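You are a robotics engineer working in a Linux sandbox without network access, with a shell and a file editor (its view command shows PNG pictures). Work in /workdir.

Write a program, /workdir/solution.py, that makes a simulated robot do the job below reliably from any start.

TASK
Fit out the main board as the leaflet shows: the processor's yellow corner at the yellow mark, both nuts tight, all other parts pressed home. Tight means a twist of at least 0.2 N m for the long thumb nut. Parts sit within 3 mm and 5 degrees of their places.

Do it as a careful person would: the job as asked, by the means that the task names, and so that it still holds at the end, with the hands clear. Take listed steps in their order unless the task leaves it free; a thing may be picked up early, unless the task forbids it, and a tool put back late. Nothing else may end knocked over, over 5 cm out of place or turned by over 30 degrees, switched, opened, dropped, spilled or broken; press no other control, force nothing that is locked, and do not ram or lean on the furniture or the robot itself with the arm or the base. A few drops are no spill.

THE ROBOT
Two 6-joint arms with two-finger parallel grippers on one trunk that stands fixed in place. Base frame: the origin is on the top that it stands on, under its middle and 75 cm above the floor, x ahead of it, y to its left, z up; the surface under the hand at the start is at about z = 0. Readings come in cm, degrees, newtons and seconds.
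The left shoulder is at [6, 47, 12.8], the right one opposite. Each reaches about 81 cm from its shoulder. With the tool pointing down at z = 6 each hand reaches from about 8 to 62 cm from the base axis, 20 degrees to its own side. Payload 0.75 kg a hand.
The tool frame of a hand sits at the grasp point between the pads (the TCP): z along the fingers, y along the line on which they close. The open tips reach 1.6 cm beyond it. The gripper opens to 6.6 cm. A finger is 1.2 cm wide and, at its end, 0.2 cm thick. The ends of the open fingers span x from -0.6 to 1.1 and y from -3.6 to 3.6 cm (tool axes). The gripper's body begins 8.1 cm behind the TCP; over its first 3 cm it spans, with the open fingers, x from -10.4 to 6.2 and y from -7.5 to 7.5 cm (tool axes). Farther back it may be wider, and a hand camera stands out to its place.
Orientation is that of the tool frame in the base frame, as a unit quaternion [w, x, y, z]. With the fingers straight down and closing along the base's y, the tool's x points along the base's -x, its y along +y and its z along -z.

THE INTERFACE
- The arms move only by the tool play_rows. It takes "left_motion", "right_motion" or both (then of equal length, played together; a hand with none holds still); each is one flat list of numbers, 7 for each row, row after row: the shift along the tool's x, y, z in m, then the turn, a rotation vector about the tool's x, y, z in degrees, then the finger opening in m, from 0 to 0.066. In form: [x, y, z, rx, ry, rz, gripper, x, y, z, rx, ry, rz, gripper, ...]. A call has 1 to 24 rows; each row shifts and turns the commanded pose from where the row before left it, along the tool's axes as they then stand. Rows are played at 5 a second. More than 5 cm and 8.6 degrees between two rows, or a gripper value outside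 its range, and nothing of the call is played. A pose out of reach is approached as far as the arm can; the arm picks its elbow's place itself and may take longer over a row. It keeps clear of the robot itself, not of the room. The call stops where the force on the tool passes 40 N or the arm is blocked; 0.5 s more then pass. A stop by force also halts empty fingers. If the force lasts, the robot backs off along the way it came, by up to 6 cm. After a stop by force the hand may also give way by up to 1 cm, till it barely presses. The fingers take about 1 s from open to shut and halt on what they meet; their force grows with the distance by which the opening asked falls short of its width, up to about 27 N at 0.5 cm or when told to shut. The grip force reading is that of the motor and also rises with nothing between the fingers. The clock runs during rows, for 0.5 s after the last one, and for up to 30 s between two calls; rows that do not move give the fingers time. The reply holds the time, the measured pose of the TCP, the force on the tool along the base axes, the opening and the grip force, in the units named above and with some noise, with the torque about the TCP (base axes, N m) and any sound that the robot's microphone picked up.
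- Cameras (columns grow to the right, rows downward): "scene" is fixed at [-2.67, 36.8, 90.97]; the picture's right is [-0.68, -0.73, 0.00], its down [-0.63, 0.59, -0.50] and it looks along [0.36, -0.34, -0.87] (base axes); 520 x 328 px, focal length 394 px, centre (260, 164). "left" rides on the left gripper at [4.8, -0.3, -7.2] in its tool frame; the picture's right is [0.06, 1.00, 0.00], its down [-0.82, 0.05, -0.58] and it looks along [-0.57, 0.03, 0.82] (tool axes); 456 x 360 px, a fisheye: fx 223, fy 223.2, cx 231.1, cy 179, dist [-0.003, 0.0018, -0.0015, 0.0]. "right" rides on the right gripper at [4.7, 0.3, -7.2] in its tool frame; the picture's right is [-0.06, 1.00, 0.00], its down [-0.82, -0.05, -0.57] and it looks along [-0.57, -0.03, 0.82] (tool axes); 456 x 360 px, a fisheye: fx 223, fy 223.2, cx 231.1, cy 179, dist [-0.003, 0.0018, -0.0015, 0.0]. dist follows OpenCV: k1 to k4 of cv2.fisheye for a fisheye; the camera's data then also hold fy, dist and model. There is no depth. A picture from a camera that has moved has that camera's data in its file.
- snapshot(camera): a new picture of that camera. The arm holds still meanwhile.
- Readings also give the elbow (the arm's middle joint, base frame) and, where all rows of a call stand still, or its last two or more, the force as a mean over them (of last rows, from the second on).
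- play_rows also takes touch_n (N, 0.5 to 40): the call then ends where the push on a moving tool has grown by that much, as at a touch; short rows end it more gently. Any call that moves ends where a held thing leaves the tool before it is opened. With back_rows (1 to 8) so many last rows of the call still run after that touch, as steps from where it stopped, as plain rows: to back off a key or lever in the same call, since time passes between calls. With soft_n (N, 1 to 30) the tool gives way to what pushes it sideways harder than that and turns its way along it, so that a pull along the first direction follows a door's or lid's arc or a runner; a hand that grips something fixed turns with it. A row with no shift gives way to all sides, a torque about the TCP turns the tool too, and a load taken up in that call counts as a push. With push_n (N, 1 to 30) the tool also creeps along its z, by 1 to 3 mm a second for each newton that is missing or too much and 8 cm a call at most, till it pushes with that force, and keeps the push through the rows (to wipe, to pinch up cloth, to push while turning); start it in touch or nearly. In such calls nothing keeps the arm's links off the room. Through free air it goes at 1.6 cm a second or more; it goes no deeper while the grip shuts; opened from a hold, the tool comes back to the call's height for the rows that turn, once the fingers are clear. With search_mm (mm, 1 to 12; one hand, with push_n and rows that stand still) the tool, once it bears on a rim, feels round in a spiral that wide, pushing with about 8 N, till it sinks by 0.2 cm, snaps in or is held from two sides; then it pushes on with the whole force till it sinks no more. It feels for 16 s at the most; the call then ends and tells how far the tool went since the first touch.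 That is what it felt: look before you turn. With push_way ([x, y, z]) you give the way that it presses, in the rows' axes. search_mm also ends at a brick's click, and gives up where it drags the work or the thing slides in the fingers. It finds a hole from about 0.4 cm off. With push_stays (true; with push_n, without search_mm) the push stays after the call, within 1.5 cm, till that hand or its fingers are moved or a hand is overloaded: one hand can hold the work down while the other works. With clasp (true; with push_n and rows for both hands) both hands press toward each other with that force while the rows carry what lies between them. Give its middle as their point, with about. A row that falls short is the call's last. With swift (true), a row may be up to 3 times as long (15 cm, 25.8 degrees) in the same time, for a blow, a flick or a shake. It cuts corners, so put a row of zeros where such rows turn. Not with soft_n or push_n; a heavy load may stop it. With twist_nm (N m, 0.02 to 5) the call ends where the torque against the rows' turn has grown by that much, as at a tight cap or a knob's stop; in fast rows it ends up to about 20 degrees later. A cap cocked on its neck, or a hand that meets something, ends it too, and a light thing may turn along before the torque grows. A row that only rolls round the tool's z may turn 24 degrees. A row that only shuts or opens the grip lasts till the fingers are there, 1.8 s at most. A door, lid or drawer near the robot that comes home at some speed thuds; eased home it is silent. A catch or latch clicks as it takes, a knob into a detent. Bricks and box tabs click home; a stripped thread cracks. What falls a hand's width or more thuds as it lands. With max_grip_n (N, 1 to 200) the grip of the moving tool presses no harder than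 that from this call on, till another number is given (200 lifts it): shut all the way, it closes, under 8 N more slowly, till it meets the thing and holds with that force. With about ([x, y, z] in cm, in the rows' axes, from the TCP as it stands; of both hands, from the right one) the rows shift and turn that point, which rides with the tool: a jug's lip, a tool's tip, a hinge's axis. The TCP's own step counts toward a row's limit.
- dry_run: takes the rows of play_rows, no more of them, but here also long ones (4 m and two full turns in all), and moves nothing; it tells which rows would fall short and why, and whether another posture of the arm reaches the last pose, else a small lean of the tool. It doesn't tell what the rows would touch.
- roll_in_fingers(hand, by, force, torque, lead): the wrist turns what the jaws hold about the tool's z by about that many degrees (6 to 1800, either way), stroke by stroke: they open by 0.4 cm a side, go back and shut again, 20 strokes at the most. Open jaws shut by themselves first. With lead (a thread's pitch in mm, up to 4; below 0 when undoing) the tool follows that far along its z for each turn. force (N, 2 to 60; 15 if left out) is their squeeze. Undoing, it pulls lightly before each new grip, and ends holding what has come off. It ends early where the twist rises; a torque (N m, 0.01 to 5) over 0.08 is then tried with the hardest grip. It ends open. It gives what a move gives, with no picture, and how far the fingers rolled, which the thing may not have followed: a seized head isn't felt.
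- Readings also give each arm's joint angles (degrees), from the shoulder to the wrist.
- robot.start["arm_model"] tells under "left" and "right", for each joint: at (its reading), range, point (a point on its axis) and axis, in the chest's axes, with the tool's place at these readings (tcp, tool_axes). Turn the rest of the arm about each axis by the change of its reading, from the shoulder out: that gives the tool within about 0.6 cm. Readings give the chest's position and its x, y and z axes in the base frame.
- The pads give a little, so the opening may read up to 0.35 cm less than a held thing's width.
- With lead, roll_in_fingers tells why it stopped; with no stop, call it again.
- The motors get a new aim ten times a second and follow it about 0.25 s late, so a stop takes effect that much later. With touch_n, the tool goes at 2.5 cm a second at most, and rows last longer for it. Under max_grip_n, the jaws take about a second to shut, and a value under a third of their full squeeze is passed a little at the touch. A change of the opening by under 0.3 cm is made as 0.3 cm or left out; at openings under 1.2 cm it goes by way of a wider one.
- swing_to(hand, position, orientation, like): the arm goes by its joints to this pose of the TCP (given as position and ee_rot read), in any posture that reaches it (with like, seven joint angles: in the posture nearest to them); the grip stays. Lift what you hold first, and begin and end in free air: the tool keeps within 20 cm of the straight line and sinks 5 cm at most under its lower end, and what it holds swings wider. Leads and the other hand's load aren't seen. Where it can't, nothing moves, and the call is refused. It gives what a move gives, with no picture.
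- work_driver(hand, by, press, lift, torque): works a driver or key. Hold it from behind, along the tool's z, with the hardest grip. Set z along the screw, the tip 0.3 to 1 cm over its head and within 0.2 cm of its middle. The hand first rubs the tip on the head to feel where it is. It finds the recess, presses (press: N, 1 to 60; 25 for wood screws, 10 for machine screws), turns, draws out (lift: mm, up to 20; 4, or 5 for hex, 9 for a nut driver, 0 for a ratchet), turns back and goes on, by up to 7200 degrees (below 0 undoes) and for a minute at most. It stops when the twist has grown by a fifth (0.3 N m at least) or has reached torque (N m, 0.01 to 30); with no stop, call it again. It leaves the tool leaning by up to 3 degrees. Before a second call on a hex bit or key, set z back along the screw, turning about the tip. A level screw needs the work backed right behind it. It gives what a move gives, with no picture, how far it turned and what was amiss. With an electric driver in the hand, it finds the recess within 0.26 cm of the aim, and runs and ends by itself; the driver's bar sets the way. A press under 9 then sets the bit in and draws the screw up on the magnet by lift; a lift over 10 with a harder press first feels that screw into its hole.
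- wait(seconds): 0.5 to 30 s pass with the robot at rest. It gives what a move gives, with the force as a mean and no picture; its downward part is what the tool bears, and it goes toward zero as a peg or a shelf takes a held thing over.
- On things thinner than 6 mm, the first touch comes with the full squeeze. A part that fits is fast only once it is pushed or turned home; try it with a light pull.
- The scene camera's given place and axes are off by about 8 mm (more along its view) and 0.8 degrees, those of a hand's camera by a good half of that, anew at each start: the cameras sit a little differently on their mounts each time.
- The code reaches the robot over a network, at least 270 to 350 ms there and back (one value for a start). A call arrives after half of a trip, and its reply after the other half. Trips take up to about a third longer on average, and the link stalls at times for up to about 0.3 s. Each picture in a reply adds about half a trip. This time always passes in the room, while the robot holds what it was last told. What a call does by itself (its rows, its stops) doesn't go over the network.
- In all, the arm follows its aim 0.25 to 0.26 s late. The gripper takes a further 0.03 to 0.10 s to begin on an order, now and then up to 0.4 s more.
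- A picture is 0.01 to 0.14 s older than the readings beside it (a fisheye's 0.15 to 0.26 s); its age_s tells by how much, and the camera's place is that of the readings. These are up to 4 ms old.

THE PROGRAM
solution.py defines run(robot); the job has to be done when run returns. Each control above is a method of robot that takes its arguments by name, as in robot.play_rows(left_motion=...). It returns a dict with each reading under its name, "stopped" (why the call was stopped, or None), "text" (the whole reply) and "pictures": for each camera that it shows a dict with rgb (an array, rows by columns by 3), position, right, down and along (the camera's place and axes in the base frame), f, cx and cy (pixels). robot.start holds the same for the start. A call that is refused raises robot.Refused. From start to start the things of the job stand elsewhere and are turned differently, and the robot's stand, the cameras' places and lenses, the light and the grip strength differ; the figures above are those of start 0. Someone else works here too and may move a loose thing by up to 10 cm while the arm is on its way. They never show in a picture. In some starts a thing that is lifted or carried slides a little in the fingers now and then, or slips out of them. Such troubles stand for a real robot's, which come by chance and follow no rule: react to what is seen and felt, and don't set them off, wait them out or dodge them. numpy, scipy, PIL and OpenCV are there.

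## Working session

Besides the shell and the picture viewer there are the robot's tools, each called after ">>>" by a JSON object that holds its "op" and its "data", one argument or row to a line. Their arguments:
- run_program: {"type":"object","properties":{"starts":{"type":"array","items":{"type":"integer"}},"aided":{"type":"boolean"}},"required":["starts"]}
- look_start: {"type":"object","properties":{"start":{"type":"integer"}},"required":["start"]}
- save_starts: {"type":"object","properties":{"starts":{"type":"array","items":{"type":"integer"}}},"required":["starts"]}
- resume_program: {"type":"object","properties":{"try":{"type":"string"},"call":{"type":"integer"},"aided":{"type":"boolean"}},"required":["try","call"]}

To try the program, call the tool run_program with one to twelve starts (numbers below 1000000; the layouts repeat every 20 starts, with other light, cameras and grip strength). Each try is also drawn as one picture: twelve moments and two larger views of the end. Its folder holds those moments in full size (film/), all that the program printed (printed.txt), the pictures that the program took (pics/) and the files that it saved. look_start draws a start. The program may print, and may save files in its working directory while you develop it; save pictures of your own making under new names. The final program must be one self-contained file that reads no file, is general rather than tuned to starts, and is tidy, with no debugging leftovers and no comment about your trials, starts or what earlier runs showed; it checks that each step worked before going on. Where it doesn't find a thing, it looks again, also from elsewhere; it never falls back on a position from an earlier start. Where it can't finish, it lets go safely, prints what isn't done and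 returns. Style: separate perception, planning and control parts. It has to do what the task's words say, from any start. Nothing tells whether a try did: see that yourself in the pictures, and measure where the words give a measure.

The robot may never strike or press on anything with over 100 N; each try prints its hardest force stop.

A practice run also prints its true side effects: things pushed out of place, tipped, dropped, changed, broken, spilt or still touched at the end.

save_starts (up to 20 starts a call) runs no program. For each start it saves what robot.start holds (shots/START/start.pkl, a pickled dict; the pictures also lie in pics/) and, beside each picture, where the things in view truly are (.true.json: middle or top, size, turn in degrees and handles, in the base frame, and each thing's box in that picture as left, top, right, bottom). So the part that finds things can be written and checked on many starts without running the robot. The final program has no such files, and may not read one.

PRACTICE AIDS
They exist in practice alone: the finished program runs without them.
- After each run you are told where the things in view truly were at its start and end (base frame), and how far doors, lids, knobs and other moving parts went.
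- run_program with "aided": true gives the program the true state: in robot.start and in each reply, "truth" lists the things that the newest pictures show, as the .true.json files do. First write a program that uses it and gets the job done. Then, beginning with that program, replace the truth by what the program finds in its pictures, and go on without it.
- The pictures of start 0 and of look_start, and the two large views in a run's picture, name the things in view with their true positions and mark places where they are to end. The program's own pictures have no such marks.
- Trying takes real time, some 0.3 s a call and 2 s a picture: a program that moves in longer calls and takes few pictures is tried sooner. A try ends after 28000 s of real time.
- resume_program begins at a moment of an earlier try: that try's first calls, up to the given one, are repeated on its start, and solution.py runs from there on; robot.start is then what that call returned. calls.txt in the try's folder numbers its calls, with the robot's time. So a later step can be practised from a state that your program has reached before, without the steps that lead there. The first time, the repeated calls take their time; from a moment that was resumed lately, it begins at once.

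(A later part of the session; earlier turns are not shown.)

```bash
cd /workdir; cat src/k_grasps* src/h_tracking*; sed -n 40,62p runs/034_start210/calls.txt | cut -c1-200; head -20 runs/034_start210/printed.txt | cut -c1-200
```

```text
# ======================================================================================
# Planning: ways to hold a part
# ======================================================================================

LEEWAY, SCANT = 0.8, 0.45
NUT_GRIP = 2.75
NEAR_TIPS = HAND_GRADES <= 3
PAD = np.array([(x, 0, TIP[2] - back) for x in np.linspace(-0.05, 0.75, 5) for back in np.arange(0.05, 1.5, 0.15)])


@dataclass
class Grasps:
    """Poses of the tool in a part's frame, with the widths between the fingers and what each grasp costs."""
    poses: np.ndarray
    widths: np.ndarray
    costs: np.ndarray

    def __len__(self):
        return len(self.widths)

    def __getitem__(self, index):
        return Grasps(self.poses[index], self.widths[index], self.costs[index])

    def openings(self, leeway=LEEWAY):
        return np.minimum(self.widths + leeway, WIDEST)

    def turned(self, symmetries):
        """These grasps for each of the part's symmetries, one after the other."""
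        count = len(symmetries)
        return Grasps((symmetries[:, None] @ self.poses).reshape(-1, 4, 4), np.tile(self.widths, count), np.tile(self.costs, count))


def clearances(solid, points):
    flat = points.reshape(-1, 3)
    return np.concatenate([solid.clearance(flat[k:k + 20000]) for k in range(0, len(flat), 20000)]).reshape(points.shape[:-1])


def pad_contact(solid, poses, widths, pad=PAD, dent=0.1):
    """The share of the worse pad that lies on the part."""
    pads = pad + np.multiply.outer(np.outer(widths / 2 - dent, [-1, 1]), Y)[:, :, None]
    points = np.einsum("nij,nspj->nspi", poses[:, :3, :3], pads) + poses[:, None, None, :3, 3]
    return (clearances(solid, points) < 0.03).mean(2).min(1)


@functools.cache
def grasps_of(kind):
    """The ways to hold a kind of part.

    A round one is held firmly only where it is met well inside the pads, and a card only by the pads' very ends."""
    rows = []
    for (middle, axis, width), sign, degrees, bite in itertools.product(kind.grips, (-1, 1), range(0, 360, 15), (-0.3, 0, 0.25, 0.55, 0.9)):
        along = turn(axis, degrees) @ (Y if abs(axis[2]) > 0.9 else -Z)
        R = np.c_[np.cross(sign * axis, along), sign * axis, along]
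        rows.append((pose(R, middle + bite * along - R @ TIP), width))
    poses, widths = (np.array(column) for column in zip(*rows))
    contact = pad_contact(kind.solid, poses, widths)
    firm = pad_contact(kind.solid, poses, widths, PAD[PAD[:, 2] < TIP[2] - 0.15], 0.01) if kind.rolls() else contact
    if kind.crossing:
        firm = np.where(widths < 1, pad_contact(kind.solid, poses, widths, PAD[PAD[:, 2] > TIP[2] - 0.4]) ** 2 * contact ** 0.5, firm)
    free = (clearances(kind.solid, skin(poses, widths + 0.2)) - 0.6 * (HAND_GRADES == 5)).min(1) > 0.07
    return Grasps(poses, widths, 0.25 / (firm + 0.1))[free & (contact > 0.07)]


def touches(points, yaws, leans, width):
    """Ways to set the fingertips down on one of some points, with the hand turned and leaning by some angles."""
    poses = []
    for point, yaw, lean in itertools.product(points, yaws, leans):
        R = turn(Z, yaw) @ DOWN @ turn(Y, lean)
        poses.append(pose(R, point - R @ (TIP - 0.5 * np.sign(R[2, 0].round(3)) * X)))
    return Grasps(np.array(poses), np.full(len(poses), width), 20 * (1 + np.array(poses)[:, 2, 2]))


def slips_off(kind, grasps, ways):
    """Whether the opened fingers come off the part without touching it, along the given ways in its frame."""
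    points = skin(grasps.poses, grasps.openings())[:, NEAR_TIPS]
    ways = np.broadcast_to(ways, (len(grasps), 3))[:, None]
    return np.min([clearances(kind.solid, points + d * ways).min(1) for d in (0.25, 0.5, 0.8, 1.2, 1.8, 2.6)], axis=0) > 0.12


def hand_balls(grasps):
    """Middles of balls that cover the hand, in the part's frame, and their radii."""
    rows = []
    for back in (0.35, 1.1, 2.0, 3.1, 4.5, 6.2, 8.2):
        x0, x1, y0, y1 = (np.interp(back, TIP[2] - FINGER[:, 0], FINGER[:, k]) for k in range(1, 5))
        rows += [((x0 + x1) / 2, s * (y0 + y1) / 2, TIP[2] - back, s, 0.55 * (x1 - x0)) for s in (-1, 1)]
    rows += [(0, y, -9, 0, 3.4) for y in (-5.5, 0, 5.5)] + [(0, 0, z, 0, 4.5) for z in (-14, -20)]
    rows = np.array(rows + [(5.3, 0, -8.5, 0, 2), (-9, 0, -12, 0, 3.6), (-5.5, 0, -12.5, 0, 3)], np.float32)
    local = rows[:, :3] + np.outer(grasps.widths / 2 + 0.4, rows[:, 3])[..., None] * Y
    return (local @ np.swapaxes(grasps.poses[:, :3, :3], 1, 2) + grasps.poses[:, None, :3, 3]).astype(np.float32), rows[:, 4]


def hands_gap(first, second):
    """How far apart two hands stay, for pairs of grasps on one part."""
    (a, radii), (b, _) = hand_balls(first), hand_balls(second)
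    squares = (a ** 2).sum(2)[:, :, None] + (b ** 2).sum(2)[:, None] - 2 * a @ np.swapaxes(b, 1, 2)
    return (np.sqrt(np.maximum(squares, 0)) - 1.1 * (radii[:, None] + radii)).min((1, 2))


def showing(eyes, room, hold, starts, rng):
    """Postures, by side, in which one hand shows what it holds to the other hand's camera, or None.

    A slip shows best from the side, and the turn of the beeper's foot from obliquely below."""
    count, kind, side, base = 1200, hold.part.kind, hold.side, eyes.calibration.base()
    place, mount, tools, postures = apply(base, (28, 0, 20)), eyes.calibration.mount(other(side)), {}, {}
    points = {side: apply(hold.carried(np.eye(4)), kind.middle()), other(side): apply(mount, unit([0, -0.25, 1]) * (12 + looks_of(kind).radius))}
    for hand, lean in zip(SIDES, (-1, 1)):
        M = np.tile(np.eye(4), (count, 1, 1))
        leans = Rotation.from_rotvec(rng.normal((lean, -0.2, 0), 0.25, (count, 3))).as_matrix()
        M[:, :3, :3] = base[:3, :3] @ leans @ about(2, rng.uniform(-np.pi, np.pi, count)) @ DOWN
        M[:, :3, 3] = place - M[:, :3, :3] @ points[hand]
        q = eyes.posture(hand, M)
        usable = (eyes.calibration.chains[hand].margin(q) > 8) & (room.hand_gap(M, WIDEST, 2) > 1)
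        tools[hand], postures[hand] = M[usable], q[usable]
    ways = np.einsum("ikl,jk->ijl", tools[side][:, :3, :3], unit((tools[other(side)] @ mount)[:, :3, 3] - place))
    score = 0.8 * np.abs(ways[..., 1]) + 0.6 * ways[..., 2] - 2 * (kind is BEEPER) * np.abs(ways @ hold.grasp.poses[0][2, :3] + 0.6)
    efforts = {hand: 0.04 * np.abs(postures[hand] - starts[hand]).max(1) for hand in SIDES}
    order = np.argsort(efforts[side][:, None] + efforts[other(side)] - score, axis=None)
    for i, j in np.transpose(np.unravel_index(order[:6000:20], score.shape)):
        path = eyes.tool(other(side), between_postures([starts[other(side)], postures[other(side)][j]], 0.1))
        if hands_gap(Grasps(tools[side][[i]], hold.grasp.widths, None), Grasps(path, np.full(len(path), WIDEST), None)).min() > 1.2:
            return {side: postures[side][i], other(side): postures[other(side)][j]}
    return None
# ======================================================================================
# Perception: keeping track of a part, on the table and in the hand
# ======================================================================================


ROLLS = np.arange(0, 90, 3)


def roll_misfits(view, M, bodies):
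    """How badly the picture matches the beeper's square foot, for each of some turns about its round body's axis.

    Only pixels count that change with the turn; what lies behind them is guessed from the pixels around."""
    count, eye, foot = 64, view.pose[:3, 3], apply(M, 0.4 * Z)
    points = square(foot, facing(unit(foot - eye)), 1.3, count)
    pixels, rays = view.project(points), unit(points - eye).reshape(-1, 3)
    hits = [cast([(BEEPER.solid, M @ pose(turn(Z, roll)))], eye, rays) for roll in ROLLS]
    looks = np.reshape([np.c_[hit.body == 0, hit.normal] for hit in hits], (-1, count, count, 4))
    changing, covered = (cv2.dilate(mask.astype(np.uint8), np.ones((5, 5))) > 0
                         for mask in (np.ptp(looks, axis=0).max(2) > 0.3, looks[..., 0].max(0)))
    seen, free, misfits = view.sample(pixels), view.shows(pixels) & changing, np.zeros(len(ROLLS))
    around = cv2.GaussianBlur(np.dstack([seen, np.full((count, count), 200.0)]) * (~covered[..., None] + 1e-4), (0, 0), 3)
    behind = np.dstack([around / around[..., 3:], shaded(cast(bodies, eye, rays))[:, 0].reshape(count, count) / 200])
    for k, look in enumerate(looks if free.sum() > 150 else []):
        layers = np.dstack([look, (1 - look[..., :1]) * behind])
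        layers = cv2.GaussianBlur(layers, (0, 0), np.linalg.norm(foot - eye) / view.lens.f[0] / 0.04)
        layers = np.dstack([layers, *np.gradient(layers[..., 0]), cv2.Laplacian(layers[..., 0].copy(), -1)])[free]
        misfits[k] = np.log(np.mean((seen[free] - layers @ np.linalg.lstsq(layers, seen[free], rcond=1e-5)[0]) ** 2) + 4)
    return misfits - misfits.min()


def confirm(scene, part, view):
    """Refines a resting part's pose with one more view; tells whether the view shows it where it was."""
    kind, bodies = part.kind, scene.surroundings(part)
    fit = fit_pose([view], kind.solid, part.pose, bodies, spread(0.1, 2.5), (6, 4, 3, 2))
    if min(fit.match - 0.05, likeness(kind, fit.pose, [view], bodies)) < 0.35 - 0.15 * part.alarms:
        part.alarms += 1
        return False
    views = [view] + best_views(part.views, part.middle(), 3)
    found = Judge(kind, views, bodies, scene.supports(part)).best([fit.pose], 0.1)
    part.pose, part.views, part.sure = found.pose, views, found.clear()
    square_up(scene, part)
    return True


def square_up(scene, part):
    """Settles how a resting beeper is turned about its axis."""
    if part.kind is BEEPER and part.views:
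        misfits = sum(roll_misfits(view, part.pose, scene.surroundings(part)) for view in part.views)
        part.pose = part.pose @ pose(turn(Z, (ROLLS[misfits.argmin()] + 45) % 90 - 45))


def has_strayed(tool, planned, cm=0.35, degrees=8):
    return np.linalg.norm(apply(tool, TIP) - apply(planned, TIP)) > cm or angle(inv(tool) @ planned) > degrees


def align_to_fingers(view, tool, width, bodies):
    """Shifts a view of the other hand so that its fingers show where they are known to be."""
    fit = fit_pose([view], Solid(finger_pieces(width, FINGER[:2])), tool, bodies, spread(0.15, 0.3), (6, 4, 3, 2, 2))
    if fit.match > 0.5:
        view.pose = tool @ inv(fit.pose) @ view.pose
    return fit  # dev


class Hold:
    """A part in a hand, and how well its pose between the fingers is known.

    doubtful: it should be shown to the other hand's camera. alarms: how often that has been done."""

    PADS = TIP - 0.5 * Z
    FRESH = np.linalg.inv(spread([0.07, 0.03, 0.07], [1.0, 2.5, 1.0]))
    SLIPPED = np.linalg.inv(spread([0.35, 0.04, 0.35], [1.5, 12, 1.5]))
    SLIDES = [(0, 0), (0, 0.5), (0.45, 0.2), (-0.45, 0.2), (0, -0.45), (0.45, -0.4), (-0.45, -0.4), (0, -0.9)]

    def __init__(self, side, part, planned, tool):
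        """The pads square the part up as they close; what else the tool is off by stays."""
        off = difference(inv(part.pose @ planned.poses[0] @ shift(self.PADS)) @ tool @ shift(self.PADS), np.eye(4))
        kept = shift(self.PADS) @ nudge(np.eye(4), off * [1, 0, 1, 0, 1, 0]) @ shift(-self.PADS)
        self.side, self.part, self.misses = side, part, 0
        self.doubtful, self.alarms = part.kind is BEEPER, 0
        self.grasp = Grasps(planned.poses @ kept, planned.widths, planned.costs)
        self.covariance, self.misfits = self.FRESH, 0.15 * (1 - np.cos(np.radians(4 * ROLLS)))

    def weigh_rolls(self, misfits):
        """Adds to what speaks against each turn of a beeper about its axis, and takes the best turn as the true one."""
        self.misfits = self.misfits + misfits * (misfits.max() > 0.25)
        best = self.misfits.argmin()
        self.misfits = np.roll(self.misfits, -best)
        self.grasp.poses = pose(turn(Z, 45 - (ROLLS[best] + 45) % 90)) @ self.grasp.poses

    def miss(self):
        """Notes that the part did not go into its socket."""
        self.misses, self.part.misses, self.doubtful = self.misses + 1, self.part.misses + 1, True

    def carried(self, tool):
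        return tool @ inv(self.grasp.poses[0])

    def tool_for(self, site):
        return site @ self.grasp.poses[0]

    def update(self, views, bodies, tool):
        """Takes in a view from the holding hand, and perhaps one from the other; tells whether they leave no doubt.

        One view alone is not trusted with a big slip, nor with the beeper, which is as black as the fingers."""
        kind, M, alone = self.part.kind, self.carried(tool), len(views) == 1
        if alone and kind is BEEPER:
            return True
        R, lever = tool[:3, :3], M[:3, 3] - apply(tool, self.PADS)
        spin = np.block([[R, -np.cross(lever, R.T).T], [np.zeros((3, 3)), R]])

        def best_fit(slips, covariance, reaches):
            information = np.linalg.inv(spin @ covariance @ spin.T)
            starts = [tool @ shift(self.PADS) @ pose(turn(Y, a), (x, 0, z)) @ shift(-self.PADS) @ inv(tool) @ M for (x, z), a in slips]
            fits = sorted((fit_pose(views, kind.solid, start, bodies, information, reaches) for start in starts), key=lambda fit: -fit.match)
            return max(((fit.match + likeness(kind, fit.pose, views, bodies), fit) for fit in fits[:5]), key=lambda pair: pair[0])

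        prior, patience = self.covariance + 0.3 * self.FRESH, 0.25 * self.alarms * alone
        merit, fit = best_fit([((0, 0), 0)], prior, (5, 4, 3, 2, 2))
        self.merits = [merit]  # dev
        if merit < 1.45:
            angles = (-17, 0, 17) if alone or merit > 1.1 else range(-80, 81, 20)
            slipped = best_fit(itertools.product(self.SLIDES, angles), self.SLIPPED, (8, 6, 4, 3, 2, 2, 2))
            self.merits += [slipped[0]]  # dev
            self.slip = np.linalg.solve(spin, difference(slipped[1].pose, M))  # dev
            if slipped[0] > merit + 0.1 + patience:
                if alone and has_strayed(tool, M @ inv(slipped[1].pose) @ tool, 0.22, 6):
                    return False
                (merit, fit), prior = slipped, self.SLIPPED
        if merit < 0.7 - patience:
            return False
        sight = np.r_[unit(self.PADS - CAMERA_PLACE), 0, 0, 0]
        unmodelled = np.linalg.inv(spread(0.015 * len(views), 0.8)) + np.outer(sight, sight) * (0.1 if alone else 0.04) ** 2
        H = spin.T @ fit.information @ spin
        H, change = np.linalg.solve(np.eye(6) + H @ unmodelled, H), np.linalg.solve(spin, difference(fit.pose, M))
        self.covariance = np.linalg.inv(np.linalg.inv(prior) + H)
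        self.change = self.covariance @ H @ change  # dev
        self.grasp.poses = (inv(nudge(M, spin @ self.covariance @ H @ change)) @ tool)[None]
        if kind is BEEPER:
            self.weigh_rolls(sum(roll_misfits(view, self.carried(tool), bodies) for view in views))
        self.part.pose = self.carried(tool)
        return True
40 71.8 s snapshot
41 76.0 s play_rows
42 76.3 s snapshot
43 108.7 s play_rows
44 109.0 s snapshot
45 111.5 s play_rows
46 113.1 s play_rows
47 114.3 s play_rows
48 115.9 s play_rows
49 118.1 s play_rows
50 118.4 s snapshot
51 121.1 s play_rows
52 122.2 s swing_to
53 124.3 s play_rows
54 124.6 s snapshot
55 128.4 s play_rows
56 128.7 s snapshot
57 135.4 s play_rows
58 135.7 s snapshot
59 140.9 s play_rows
60 141.2 s snapshot
61 149.2 s play_rows
62 149.5 s snapshot
processor: the arm was stopped on its way
processor: the part does not get nearer to its seat
processor: the part does not get nearer to its seat
processor: the part does not get nearer to its seat
processor: the part does not get nearer to its seat
processor: the part does not get nearer to its seat
processor: the part does not get nearer to its seat
processor: the part does not get nearer to its seat
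processor: the part does not get nearer to its seat
processor: the part does not get nearer to its seat
processor: the part does not get nearer to its seat
processor: the part does not get nearer to its seat
processor: the part does not get nearer to its seat
processor: the part does not get nearer to its seat
processor: the part does not get nearer to its seat
processor: the part does not get nearer to its seat
processor: the part does not get nearer to its seat
processor: the part does not get nearer to its seat
processor: the part does not get nearer to its seat
processor: the part does not get nearer to its seat
```

```bash
cd /workdir; cat src/b_models*; cat dev/sh.py; ls runs/034_start210/pics | head -40
```

```text
# ======================================================================================
# Models. The world frame is the board's: its origin lies on the table under the board's
# middle, x runs toward the leaflet, y toward the card slots, z up.
# ======================================================================================

MAT_TOP, BOARD_TOP = 0.8, 3.0

TABLE, MAT, LAMINATE = (122, 160, 195), (200, 194, 175), (68, 84, 98)
SLATE, STEEL, IVORY, GOLD = (140, 154, 167), (205, 209, 211), (222, 220, 210), (205, 172, 80)
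GREY, BLACK, WHITE, SILVER = (105, 110, 114), (66, 68, 69), (240, 240, 238), (180, 185, 187)
YELLOW, BRASS, BRONZE, BORE, ORANGE = (248, 215, 72), (205, 168, 75), (185, 148, 66), (110, 85, 35), (245, 145, 65)
RED, GREEN, TEAL, BLUE, PURPLE = (208, 80, 75), (75, 158, 95), (64, 183, 179), (92, 136, 215), (150, 103, 205)


def board_pieces():
    z = BOARD_TOP
    pieces = [box(0, 0, 19.0, 24.4, z - 0.16, z, LAMINATE), box(0, 0, 20.4, 25.8, MAT_TOP, 2.0, (160, 163, 160))]
    for y in (10.48, 7.27, 4.06):
        pieces += frame(6.65, y, 2.2, 1.2, 0.25, z, z + 0.76, SLATE)
    for y in (-0.77, -4.48, -8.19):
        pieces += frame(8.14, y, 1.03, 1.8, 0.25, z, z + 0.76, STEEL)
    pieces += frame(0.44, 4.04, 2.0, 2.0, 0.24, z, z + 0.76, SLATE) + frame(-5.98, 4.74, 1.4, 1.4, 0.24, z, z + 0.76, SLATE)
    for y in (10.47, 7.46):
        pieces += frame(-3.48, y, 5.7, 0.82, 0.3, z, z + 0.7, IVORY)
    for x in (-4.68, -7.48):
        pieces += frame(x, -4.49, 0.8, 13.6, 0.26, z, z + 0.7, SLATE)
    pieces += [box(2.25, -4.49, 4.82, 4.82, z, z + 0.38, (75, 75, 78)), box(2.25, -4.49, 3.22, 3.22, z, z + 0.39, GOLD)]
    for a, b in itertools.product((-1, 1), repeat=2):
        pieces += [box(2.25 + 2.24 * a, -4.49 + 1.8 * b, 0.36, 1.23, z + 0.38, z + 0.68, STEEL),
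                   box(2.25 + 1.8 * a, -4.49 + 2.24 * b, 1.23, 0.36, z + 0.38, z + 0.68, STEEL)]
    for y in (0.51, -9.49):
        pieces += [disc(2.25, y, 1.2, z, z + 0.9, (190, 192, 196)), disc(2.25, y, 0.57, z, z + 2.4, (200, 200, 205))]
    pieces += [box(2.44, 9.26, 1.16, 3.26, z, z + 0.01, WHITE),
               prism([(-0.98, -1.06), (-0.98, -2.43), (0.39, -1.06)], z, z + 0.01, YELLOW)]
    for y in -1.2 - 1.1 * np.arange(7):
        pieces += [disc(-2.36, y, 0.66, z, z + 0.76, (50, 55, 70), 10), disc(-2.36, y, 0.66, z + 0.76, z + 0.78, (200, 205, 230), 10)]
    return pieces


def mat_pieces():
    z = MAT_TOP
    pieces = [box(-1.5, 0, 32, 74, 0, z, MAT), box(-15.95, 0, 1.85, 15, z, z + 0.01, (228, 218, 107))]
    holders = [(-11, y, 1.55, 2.3) for y in (20, 26, 32)] + [(-4, y, 2.7, 1.7) for y in (20, 26, 32)]
    for x, y, length, width in holders + [(3.5, 20, 1.9, 1.9), (9.5, 20, 2.5, 2.5)]:
        pieces += frame(x, y, length, width, 0.49, z, z + 0.86, GREY)
    for y in (28, 33.5):
        pieces += frame(7, y, 7.5, 1.3, 0.51, z, z + 0.7, GREY)
        pieces += [box(7 + 3.4 * a, y + 0.3 * b, 0.78, 0.38, z, z + 2.05, GREY) for a in (-1, 1) for b in (-1, 1)]
    for x in (-9.5, -14.1):
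        pieces += frame(x, -25, 1.2, 13.9, 0.45, z, z + 0.7, BLACK)
        pieces += [box(x + 0.58 * a, -25 + 6.13 * b, 0.4, 0.8, z, z + 2.17, BLACK) for a in (-1, 1) for b in (-1, 1)]
    pieces += [box(-3.9, -19.5, 2.4, 2.4, z, z + 0.8, GREY)]
    return pieces + [disc(2.5, y, 0.5, z, z + 1.15, GREY) for y in (-17.5, -22.7)]


def kit_with(mat):
    """The whole kit, with its mat at a pose."""
    return Solid(BOARD.pieces + [Piece(*np.split(apply(mat, piece.corners), 2), piece.colour) for piece in mat_pieces()], 0.3)


BOARD = Solid(board_pieces(), 0.3)
KIT = kit_with(np.eye(4))
STANDS = Solid([disc(0, 0, 10.4, 0, 5, BLACK), disc(0, 0, 9, 0, 11, BLACK), disc(0, 0, 6, 0, 60, BLACK)]
               + [disc(6, y, 20, 0, 16, BLACK) for y in (-47, 47)], 100)
GROUND = [(Solid([box(0, 0, 200, 300, -1, 0, TABLE)], 1000), np.eye(4))]

# The hand, in the tool's frame. A finger's sections are z, then x from and to, then y from and to, counted from the opening.
TIP = np.array([0.35, 0, 1.58])
CAMERA_PLACE = np.array([4.8, 0, -7.2])
WIDEST = 6.6
FINGER = np.array([(1.58, -0.16, 0.86, 0.02, 0.2), (-3.0, -1.9, 1.72, 0.39, 2.07), (-4.2, -2.5, 2.6, 0.48, 2.5),
                   (-5.4, -2.9, 2.8, 0.56, 2.7), (-7.7, -2.3, 2.2, 0.6, 2.7)])
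HAND_BODY = [box(0, 0, 5.2, 14.8, -10.0, -7.7, BLACK), box(-0.9, -0.2, 5.4, 4.4, -13.5, -10.0, BLACK),
             disc(0, 0, 7.6, -22.0, -13.5, BLACK, 8),
             Piece(*[[(5.7, y, -7.4), (6.5, y, -8.8), (5.2, y, -9.7), (4.3, y, -8.3)] for y in (-1.0, 1.0)], BLACK),
             Piece(*[[(-10.6, y, -9.6), (-11.8, y, -12.0), (-7.6, y, -14.0), (-3.6, y, -13.6), (-3.6, y, -11.6)]
                     for y in (-2.3, 2.3)], BLACK)]


def finger_pieces(opening, sections=FINGER):
    rings = [[[(x, s * (opening / 2 + y), z) for x, y in ((x0, y0), (x1, y0), (x1, y1), (x0, y1))]
              for z, x0, x1, y0, y1 in sections] for s in (-1, 1)]
    return [Piece(a, b, (45, 45, 47)) for finger in rings for a, b in zip(finger, finger[1:])]


@dataclass(eq=False)
class Kind:
    """A kind of part. Its origin is the middle of its underside, and seated its axes are the kit's.

    grips: where fingers can pinch it, as middle, closing axis and width. turns: how many ways round it fits.
    entry: how far above its seat it first meets its socket. tell: the colour that gives it away.
    forces: the pushes to try till it snaps home. packed: the places in the kit that are made for it.
    crossing: for a part that goes into a slot, the turn in degrees at which its foot lies on both rims."""
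    solid: Solid
    tell: tuple
    grips: list
    turns: int
    entry: float
    forces: tuple = (11, 17, 23)
    packed: list = field(default_factory=list)
    crossing: float = 0

    def symmetries(self):
        return np.array([pose(turn(Z, 360 * k / self.turns)) for k in range(self.turns)])

    def middle(self):
        return (self.solid.low + self.solid.high) / 2

    def askew(self, A, B):
        """The angle between two of its poses, whichever way round it is counted."""
        return min(angle(inv(A) @ B @ S) for S in self.symmetries())

    def snaps(self):
        return len(self.forces) > 1

    def rolls(self):
        return self.solid.pieces[0].round

    def rests(self):
        """The poses in which it stands firmly on level ground at z = 0, with its middle over the origin."""
        rests = []
        for *down, offset in ConvexHull(self.solid.corners).equations:
            R = between(down, -Z) if down[2] < 0.999 else turn(X, 180)
            if all(M[2, :3] @ S[:3, :3] @ R[2] < 0.995 for M in rests for S in self.symmetries()) and self.firmness(R) > 0.11:
                rests.append(pose(R, [*(-R @ self.middle())[:2], -offset]))
        return rests

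    def firmness(self, R):
        """The slope at which it tips over when it stands turned by R."""
        volumes = [ConvexHull(piece.corners).volume for piece in self.solid.pieces]
        corners = (self.solid.corners - np.average(self.solid.centres, 0, volumes)) @ R.T
        base = cv2.convexHull(corners[corners[:, 2] < corners[:, 2].min() + 0.02, :2].astype(np.float32))
        return cv2.pointPolygonTest(base, (0, 0), True) / -corners[:, 2].min()


def module(colour):
    pieces = [box(0, 0, 2.18, 1.32, 0.7, 2.3, colour), box(0, 0, 1.6, 0.58, 0, 0.7, BLACK)]
    return Kind(Solid(pieces), colour, [((0, 0, 1.55), X, 2.18), ((0, 0, 1.55), Y, 1.32), ((0, 0, 1.15), Z, 2.3)], 2, 0.7)


def plug(colour):
    pieces = [box(0, 0, 1.13, 1.7, 0.68, 3.05, colour), box(0, 0, 0.46, 1.22, 0, 0.68, SILVER)]
    return Kind(Solid(pieces), colour, [((0, 0, 2.0), X, 1.13), ((0, 0, 2.0), Y, 1.7), ((0, 0, 1.52), Z, 3.05)], 2, 0.7)


def card(colour):
    pieces = [box(0, 0, 7.6, 0.15, 0.59, 4.6, colour), box(0, 0, 7.6, 0.78, 4.6, 5.4, colour), box(0, 0, 5.0, 0.15, 0, 0.59, GOLD),
              box(2.9, -0.66, 1.8, 1.18, 2.65, 4.37, SILVER), box(-1.2, -0.12, 1.6, 0.1, 1.77, 3.37, BLACK),
              box(-0.94, 0.12, 1.0, 0.1, 1.7, 2.7, BLACK)]
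    grips = [((x, 0, 4.9), Y, 0.78) for x in (-2.8, -1.4, 0, 2.8)] + [((x, 0, 2.7), Z, 5.4) for x in (-1.8, 0, 1.8)]
    grips += [((x, 0, 3.0), Z, 4.81) for x in (-3.25, 3.25)] + [((2.9, -0.65, 3.5), X, 1.8)]
    return Kind(Solid(pieces, 0.2), colour, grips, 1, 0.6, (12, 18, 24), [(7, y, 1.0) for y in (28, 33.5)], 10)


def processor():
    corner = prism([(-1.56, 1.56), (-1.56, 0.21), (-0.21, 1.56)], 0.17, 0.51, YELLOW)
    pieces = [box(0, 0, 3.8, 3.8, 0, 0.17, GREEN), box(0, 0, 3.14, 3.14, 0.17, 0.5, SILVER), corner]
    return Kind(Solid(pieces), GREEN, [((0, 0, 0.1), axis, 3.8) for axis in (X, Y)], 1, 0.3, (), [(-3.9, -19.5, 1.6)])


def beeper():
    pieces = [disc(0, 0, 1.38, 0.68, 2.08, BLACK, 24), box(0, 0, 0.8, 0.8, 0, 0.68, BLACK), disc(0, 0, 0.24, 2.0, 2.085, SLATE, 10)]
    return Kind(Solid(pieces, 0.1), BLACK, [((0, 0, 1.45), turn(Z, a) @ X, 1.38) for a in range(0, 90, 15)], 4, 0.7)


def cooler():
    pieces = [box(0, 0, 2.4, 2.4, 0.7, 1.0, BRONZE), box(0, 0, 1.4, 1.4, 0, 0.7, BLACK), box(0, 0, 2.3, 2.3, 1.0, 2.02, BORE)]
    pieces += [box(x, y, 0.26, 0.26, 1.0, 2.08, BRONZE) for x, y in itertools.product(np.linspace(-1.07, 1.07, 6), repeat=2)]
    return Kind(Solid(pieces), BRONZE, [((0, 0, 1.4), X, 2.4), ((0, 0, 1.04), Z, 2.08)], 4, 0.7)


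def heat_sink():
    pieces = frame(0, 0, 6.03, 6.03, 0.28, 2.65, 2.97, STEEL) + [box(0, 0, 5.9, 5.7, 0.4, 2.65, GREY), box(0, 0, 1.8, 12, 0, 0.4, STEEL)]
    pieces += [box(0, 0, 6.03, 6.03, 0, 0.4, STEEL)] + [box(0, y, 6.03, 0.16, 0.4, 2.65, STEEL) for y in (-2.935, 2.935)]
    pieces += [disc(0, y, 0.7, 0, 0.41, GREY, 10) for y in (-5, 5)]
    return Kind(Solid(pieces, 0.25), SILVER, [((0, 0, 1.8), axis, 6.03) for axis in (X, Y)], 2, 1.5, (5,))


def nut():
    pieces = [disc(0, 0, 2.4, 2.6, 3.7, BRASS, 24), disc(0, 0, 1.37, 0, 2.6, BRASS, 24), disc(0, 0, 0.6, -0.001, 3.701, (60, 45, 20), 10)]
    return Kind(Solid(pieces), BRASS, [((0, 0, 3.15), X, 2.4), ((0, 0, 1.5), X, 1.37)], 24, 1.0, (), [(2.5, y, 0.8) for y in (-17.5, -22.7)])


def fan():
    pieces = [box(0, 0, 5.4, 5.4, 0, 1.48, BLACK), disc(0, 0, 1.6, 0.1, 1.49, WHITE)]
    return Kind(Solid(pieces, 0.2), BLACK, [((0, 0, 0.85), X, 5.4)], 4, 0.4)


def memory():
    pieces = [box(0, 0, 0.72, 13.25, 0.65, 3.3, BLUE), box(0, 0, 0.15, 13.0, 0, 0.65, GOLD), box(0, -4.21, 0.74, 3.04, 1.8, 3.31, WHITE)]
    grips = [((0, y, 2.5), X, 0.72) for y in (-3, 0, 3)] + [((0, y, 1.65), Z, 3.3) for y in (-3, 0, 3)]
    return Kind(Solid(pieces, 0.3), BLUE, grips, 1, 0.65, (14, 21, 28), [(x, -25, 1.0) for x in (-9.5, -14.1)], 4)


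PROCESSOR, BEEPER, SINK, NUT, MEMORY, YELLOW_PLUG = processor(), beeper(), heat_sink(), nut(), memory(), plug(YELLOW)

# The leaflet's steps in their order: name, kind and seat.
STEPS = [
    ("processor", PROCESSOR, (2.25, -4.49, 3.39)),
    ("beeper", BEEPER, (-5.98, 4.74, 3.06)),
    ("chipset cooler", cooler(), (0.44, 4.04, 3.06)),
    ("teal module", module(TEAL), (6.65, 4.06, 3.06)),
    ("purple module", module(PURPLE), (6.65, 7.27, 3.06)),
    ("orange module", module(ORANGE), (6.65, 10.48, 3.06)),
    ("white plug", plug(WHITE), (8.14, -8.19, 3.06)),
    ("first yellow plug", YELLOW_PLUG, (8.14, -4.48, 3.06)),
    ("second yellow plug", YELLOW_PLUG, (8.14, -0.77, 3.06)),
    ("heat sink", SINK, (2.25, -4.49, 3.9)),
    ("first nut", NUT, (2.25, 0.51, 4.4)),
    ("second nut", NUT, (2.25, -9.49, 4.4)),
    ("fan", fan(), (2.25, -4.49, 6.5)),
    ("first memory module", MEMORY, (-4.68, -4.49, 3.06)),
    ("second memory module", MEMORY, (-7.48, -4.49, 3.06)),
    ("red card", card(RED), (-3.53, 7.46, 3.15)),
    ("green card", card(GREEN), (-3.53, 10.47, 3.15)),
]
import sys,glob,cv2
from show import grid
ims=[]
for a in sys.argv[1:]:
    run,ns=a.split(':'); d=glob.glob(f'/workdir/runs/{run}*')[0]; fs=sorted(glob.glob(d+'/shots/*.png'))
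    for n in ns.split(','):
        if '-' in n: lo,hi=map(int,n.split('-')); sel=[f for f in fs if lo<=int(f[-8:-4])<=hi]
        else: sel=[min(fs,key=lambda f:abs(int(f[-8:-4])-int(n)))]
        ims+=[cv2.imread(f)[...,::-1].copy() for f in sel]
grid(ims[:20],min(5,len(ims)),'a',labels=['']*99); print(len(ims))
000_left.json
000_left.png
000_right.json
000_right.png
000_scene.json
000_scene.png
006_left.json
006_left.png
008_left.json
008_left.png
011_left.json
011_left.png
013_left.json
013_left.png
016_left.json
016_left.png
018_left.json
018_left.png
021_left.json
021_left.png
023_left.json
023_left.png
026_left.json
026_left.png
028_left.json
028_left.png
031_left.json
031_left.png
035_right.json
035_right.png
037_right.json
037_right.png
040_right.json
040_right.png
042_right.json
042_right.png
045_right.json
045_right.png
047_right.json
047_right.png
```

```bash
cd /workdir; sed -n 1,140p src/g_finding*; grep -n "def clearance" -A22 src/a_geometry.py
```

```text
# ======================================================================================
# Perception: finding the parts
# ======================================================================================

SQUARE_TURNS = Rotation.create_group("O").as_matrix()


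def sphere_points(count):
    z = 1 - (2 * np.arange(count) + 1) / count
    a = np.arange(count) * np.pi * (3 - np.sqrt(5))
    return np.c_[np.sqrt(1 - z * z) * np.cos(a), np.sqrt(1 - z * z) * np.sin(a), z]


def facing(direction):
    """Two unit vectors across a direction."""
    right = unit(np.cross(direction, X if abs(direction[2]) > 0.9 else Z))
    return right, np.cross(direction, right)


def square(centre, axes, half, count):
    ticks = np.linspace(-half, half, count)
    return centre + ticks[:, None, None] * axes[0] + ticks[None, :, None] * axes[1]


class Looks:
    """How a kind of part looks from all sides: points of its skin about its middle, their colours, and the area."""

    WAYS = sphere_points(160)

    def __init__(self, kind):
        solid, middle = kind.solid, kind.middle()
        self.palette = np.unique([piece.colour for piece in solid.pieces], axis=0)
        self.radius = np.linalg.norm(solid.corners - middle, axis=1).max()
        points, colours, areas = [], [], []
        for way in self.WAYS:
            eye = middle + 30 * way
            rays = unit(square(middle, facing(way), self.radius, 56).reshape(-1, 3) - eye)
            hits = cast([(solid, np.eye(4))], eye, rays)
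            on = np.flatnonzero(hits.body == 0)
            areas.append(len(on) * (2 * self.radius / 55) ** 2)
            on = on[(np.arange(110) * 0.618034 % 1 * len(on)).astype(int)]
            points.append(eye + rays[on] * hits.depth[on, None] - middle)
            colours.append(np.abs(hits.colour[on, None] - self.palette).sum(2).argmin(1))
        self.points, self.colours, self.areas = np.array(points, np.float32), np.array(colours), np.array(areas)
        self.outline = np.vstack([solid.corners, solid.points[::max(1, len(solid.points) // 60)]]) - middle


looks_of = functools.cache(Looks)


def all_rests(kind):
    return (np.array(kind.rests)[:, None] @ kind.symmetries()).reshape(-1, 4, 4)[:, :3, :3]


def evidence(view, points, colours, bodies, slack):
    """For a grid of points: how much each colour explains the picture better than what is known to lie behind, from -1 to 1.

    Also tells which points are in sight, counting those up to slack behind a known body."""
    eye, pixels = view.pose[:3, 3], view.project(points)
    tints, (n, m) = Tints(view.sample(pixels)), points.shape[:2]
    hits = cast(bodies, eye, unit(points - eye).reshape(-1, 3))
    behind = np.pad(hits.colour.reshape(n, m, 3).astype(np.float32), ((1, 1), (1, 1), (0, 0)), "edge")
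    usual = [tints.unlike(behind[i:i + n, j:j + m]) for i, j in ((1, 1), (0, 0), (0, 2), (2, 0), (2, 2))]
    printed = np.where((behind[1:-1, 1:-1] == LAMINATE).all(-1), tints.unlike(WHITE, 0.45), 99)
    usual = np.minimum(np.min(usual + [printed], axis=0), 10)
    seen = view.shows(pixels) & (hits.depth.reshape(n, m) > np.linalg.norm(points - eye, axis=-1) - slack)
    errors = [np.minimum(tints.unlike(colour, 0.28), tints.unlike(np.minimum(1.15 * np.array(colour) + 55, 250), 0.85) + 1.5)
              for colour in colours]
    return (usual - np.minimum(errors, 11)) / 10 * seen, seen


class Chart:
    """Where, seen from above, the telltale colours of some kinds stand out in a set of views."""

    STEP = 4

    def __init__(self, scene, views, kinds):
        x, y = (CORNER[k] + CELL * np.arange(CELLS[k]) for k in (0, 1))
        inner = np.s_[np.searchsorted(x, -31):np.searchsorted(x, 25):self.STEP, np.searchsorted(y, -45):np.searchsorted(y, 45):self.STEP]
        ground = cv2.morphologyEx(scene.floor, cv2.MORPH_OPEN, np.ones((31, 31)))
        self.points = np.dstack([*np.meshgrid(x[inner[0]], y[inner[1]], indexing="ij"), ground[inner] + 0.9])
        bodies, total, weight = scene.surroundings(), 0, 0.3
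        for view in views:
            maps, seen = evidence(view, self.points, [kind.tell for kind in kinds], bodies, 0.5)
            offset = view.pose[:3, 3] - self.points
            near = 400 * offset[..., 2] ** 2 / np.linalg.norm(offset, axis=-1) ** 4 * seen
            total, weight = total + np.maximum(maps, -0.3) * near, weight + near
        clear = cv2.dilate(scene.clutter[inner], np.ones((7, 7))) < 0.5
        self.layers = dict(zip(kinds, (total / weight * clear).astype(np.float32)))

    def places(self, kind, bodies, count):
        """The likeliest places for a kind, leaving out what the bodies account for."""
        layer, radius = self.layers[kind].copy(), looks_of(kind).radius
        for solid, M in bodies:
            gap = solid.clearance(apply(inv(M), self.points.reshape(-1, 3))).reshape(layer.shape)
            layer[gap < 0.7] = 0
        size = np.sqrt(looks_of(kind).areas.mean()) / (self.STEP * CELL)
        score = cv2.GaussianBlur(layer, (0, 0), 0.35 * size) - 0.6 * np.maximum(cv2.GaussianBlur(layer, (0, 0), size), 0)
        while count and score.max() > 0:
            place, count = self.points[np.unravel_index(score.argmax(), score.shape)], count - 1
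            score[np.linalg.norm(self.points - place, axis=-1) < 0.6 + 0.7 * radius] = -1
            yield place


def best_views(views, place, count):
    """The nearest views of a place, from different sides as far as may be."""
    left = [view for view in views if view.shows(view.project(place + np.vstack([np.eye(3), -np.eye(3)]))).sum() > 3
            and view.distance(place) < 42]
    chosen = []

    def worth(view):
        offset = view.pose[:3, 3] - place
        apart = min([np.linalg.norm(unit(offset) - unit(other.pose[:3, 3] - place)) for other in chosen] + [0.6])
        return (0.4 + apart) / np.linalg.norm(offset) ** 1.5

    while left and len(chosen) < count:
        chosen.append(left.pop(int(np.argmax([worth(view) for view in left]))))
    return chosen


class Patches:
    """The evidence for a kind's colours round one place in several views, for scoring many poses at once."""

    SIZE = 72

    def __init__(self, kind, place, views, bodies):
        self.looks, self.place, self.patches = looks_of(kind), place, []
        self.half = 1.4 * self.looks.radius + 1.0
        for view in views:
            eye = view.pose[:3, 3]
            axes = facing(unit(place - eye))
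            maps, _ = evidence(view, square(place, axes, self.half, self.SIZE), self.looks.palette, bodies, self.looks.radius)
            self.patches.append((eye, np.c_[axes[0], axes[1], unit(place - eye)], maps.astype(np.float32)))
        self.weights = unit([1 / np.linalg.norm(place - eye) for eye, *_ in self.patches]) ** 2

    def score(self, R, middles):
        """The area that the pictures bear out, for arrays of rotations and middles."""
        looks, found = self.looks, 0
        for weight, (eye, axes, maps) in zip(self.weights, self.patches):
            way = (np.einsum("ni,nij->nj", eye - middles, R) @ looks.WAYS.T).argmax(1)
156:    def clearance(self, points, reach=3.0):
157-        """Roughly how far each point (own axes) is from the solid, up to reach; below 0 inside."""
158-        gap = np.full(len(points), reach)
159-        low, high = points.min(0) - reach, points.max(0) + reach
160-        for piece in self.pieces:
161-            if (piece.corners.max(0) > low).all() and (piece.corners.min(0) < high).all():
162-                gap = np.minimum(gap, (points @ piece.normals.T - piece.offsets).max(1))
163-        return gap
164-
165-
166-@dataclass
167-class Hits:
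168-    """What rays meet first: distance, index of the body, its colour, the face's normal and a number for the face."""
169-    depth: np.ndarray
170-    body: np.ndarray
171-    colour: np.ndarray
172-    normal: np.ndarray
173-    face: np.ndarray
174-
175-
176-def cast(bodies, origin, rays):
177-    """Casts unit rays from one origin at (solid, pose) pairs."""
178-    n = len(rays)
```

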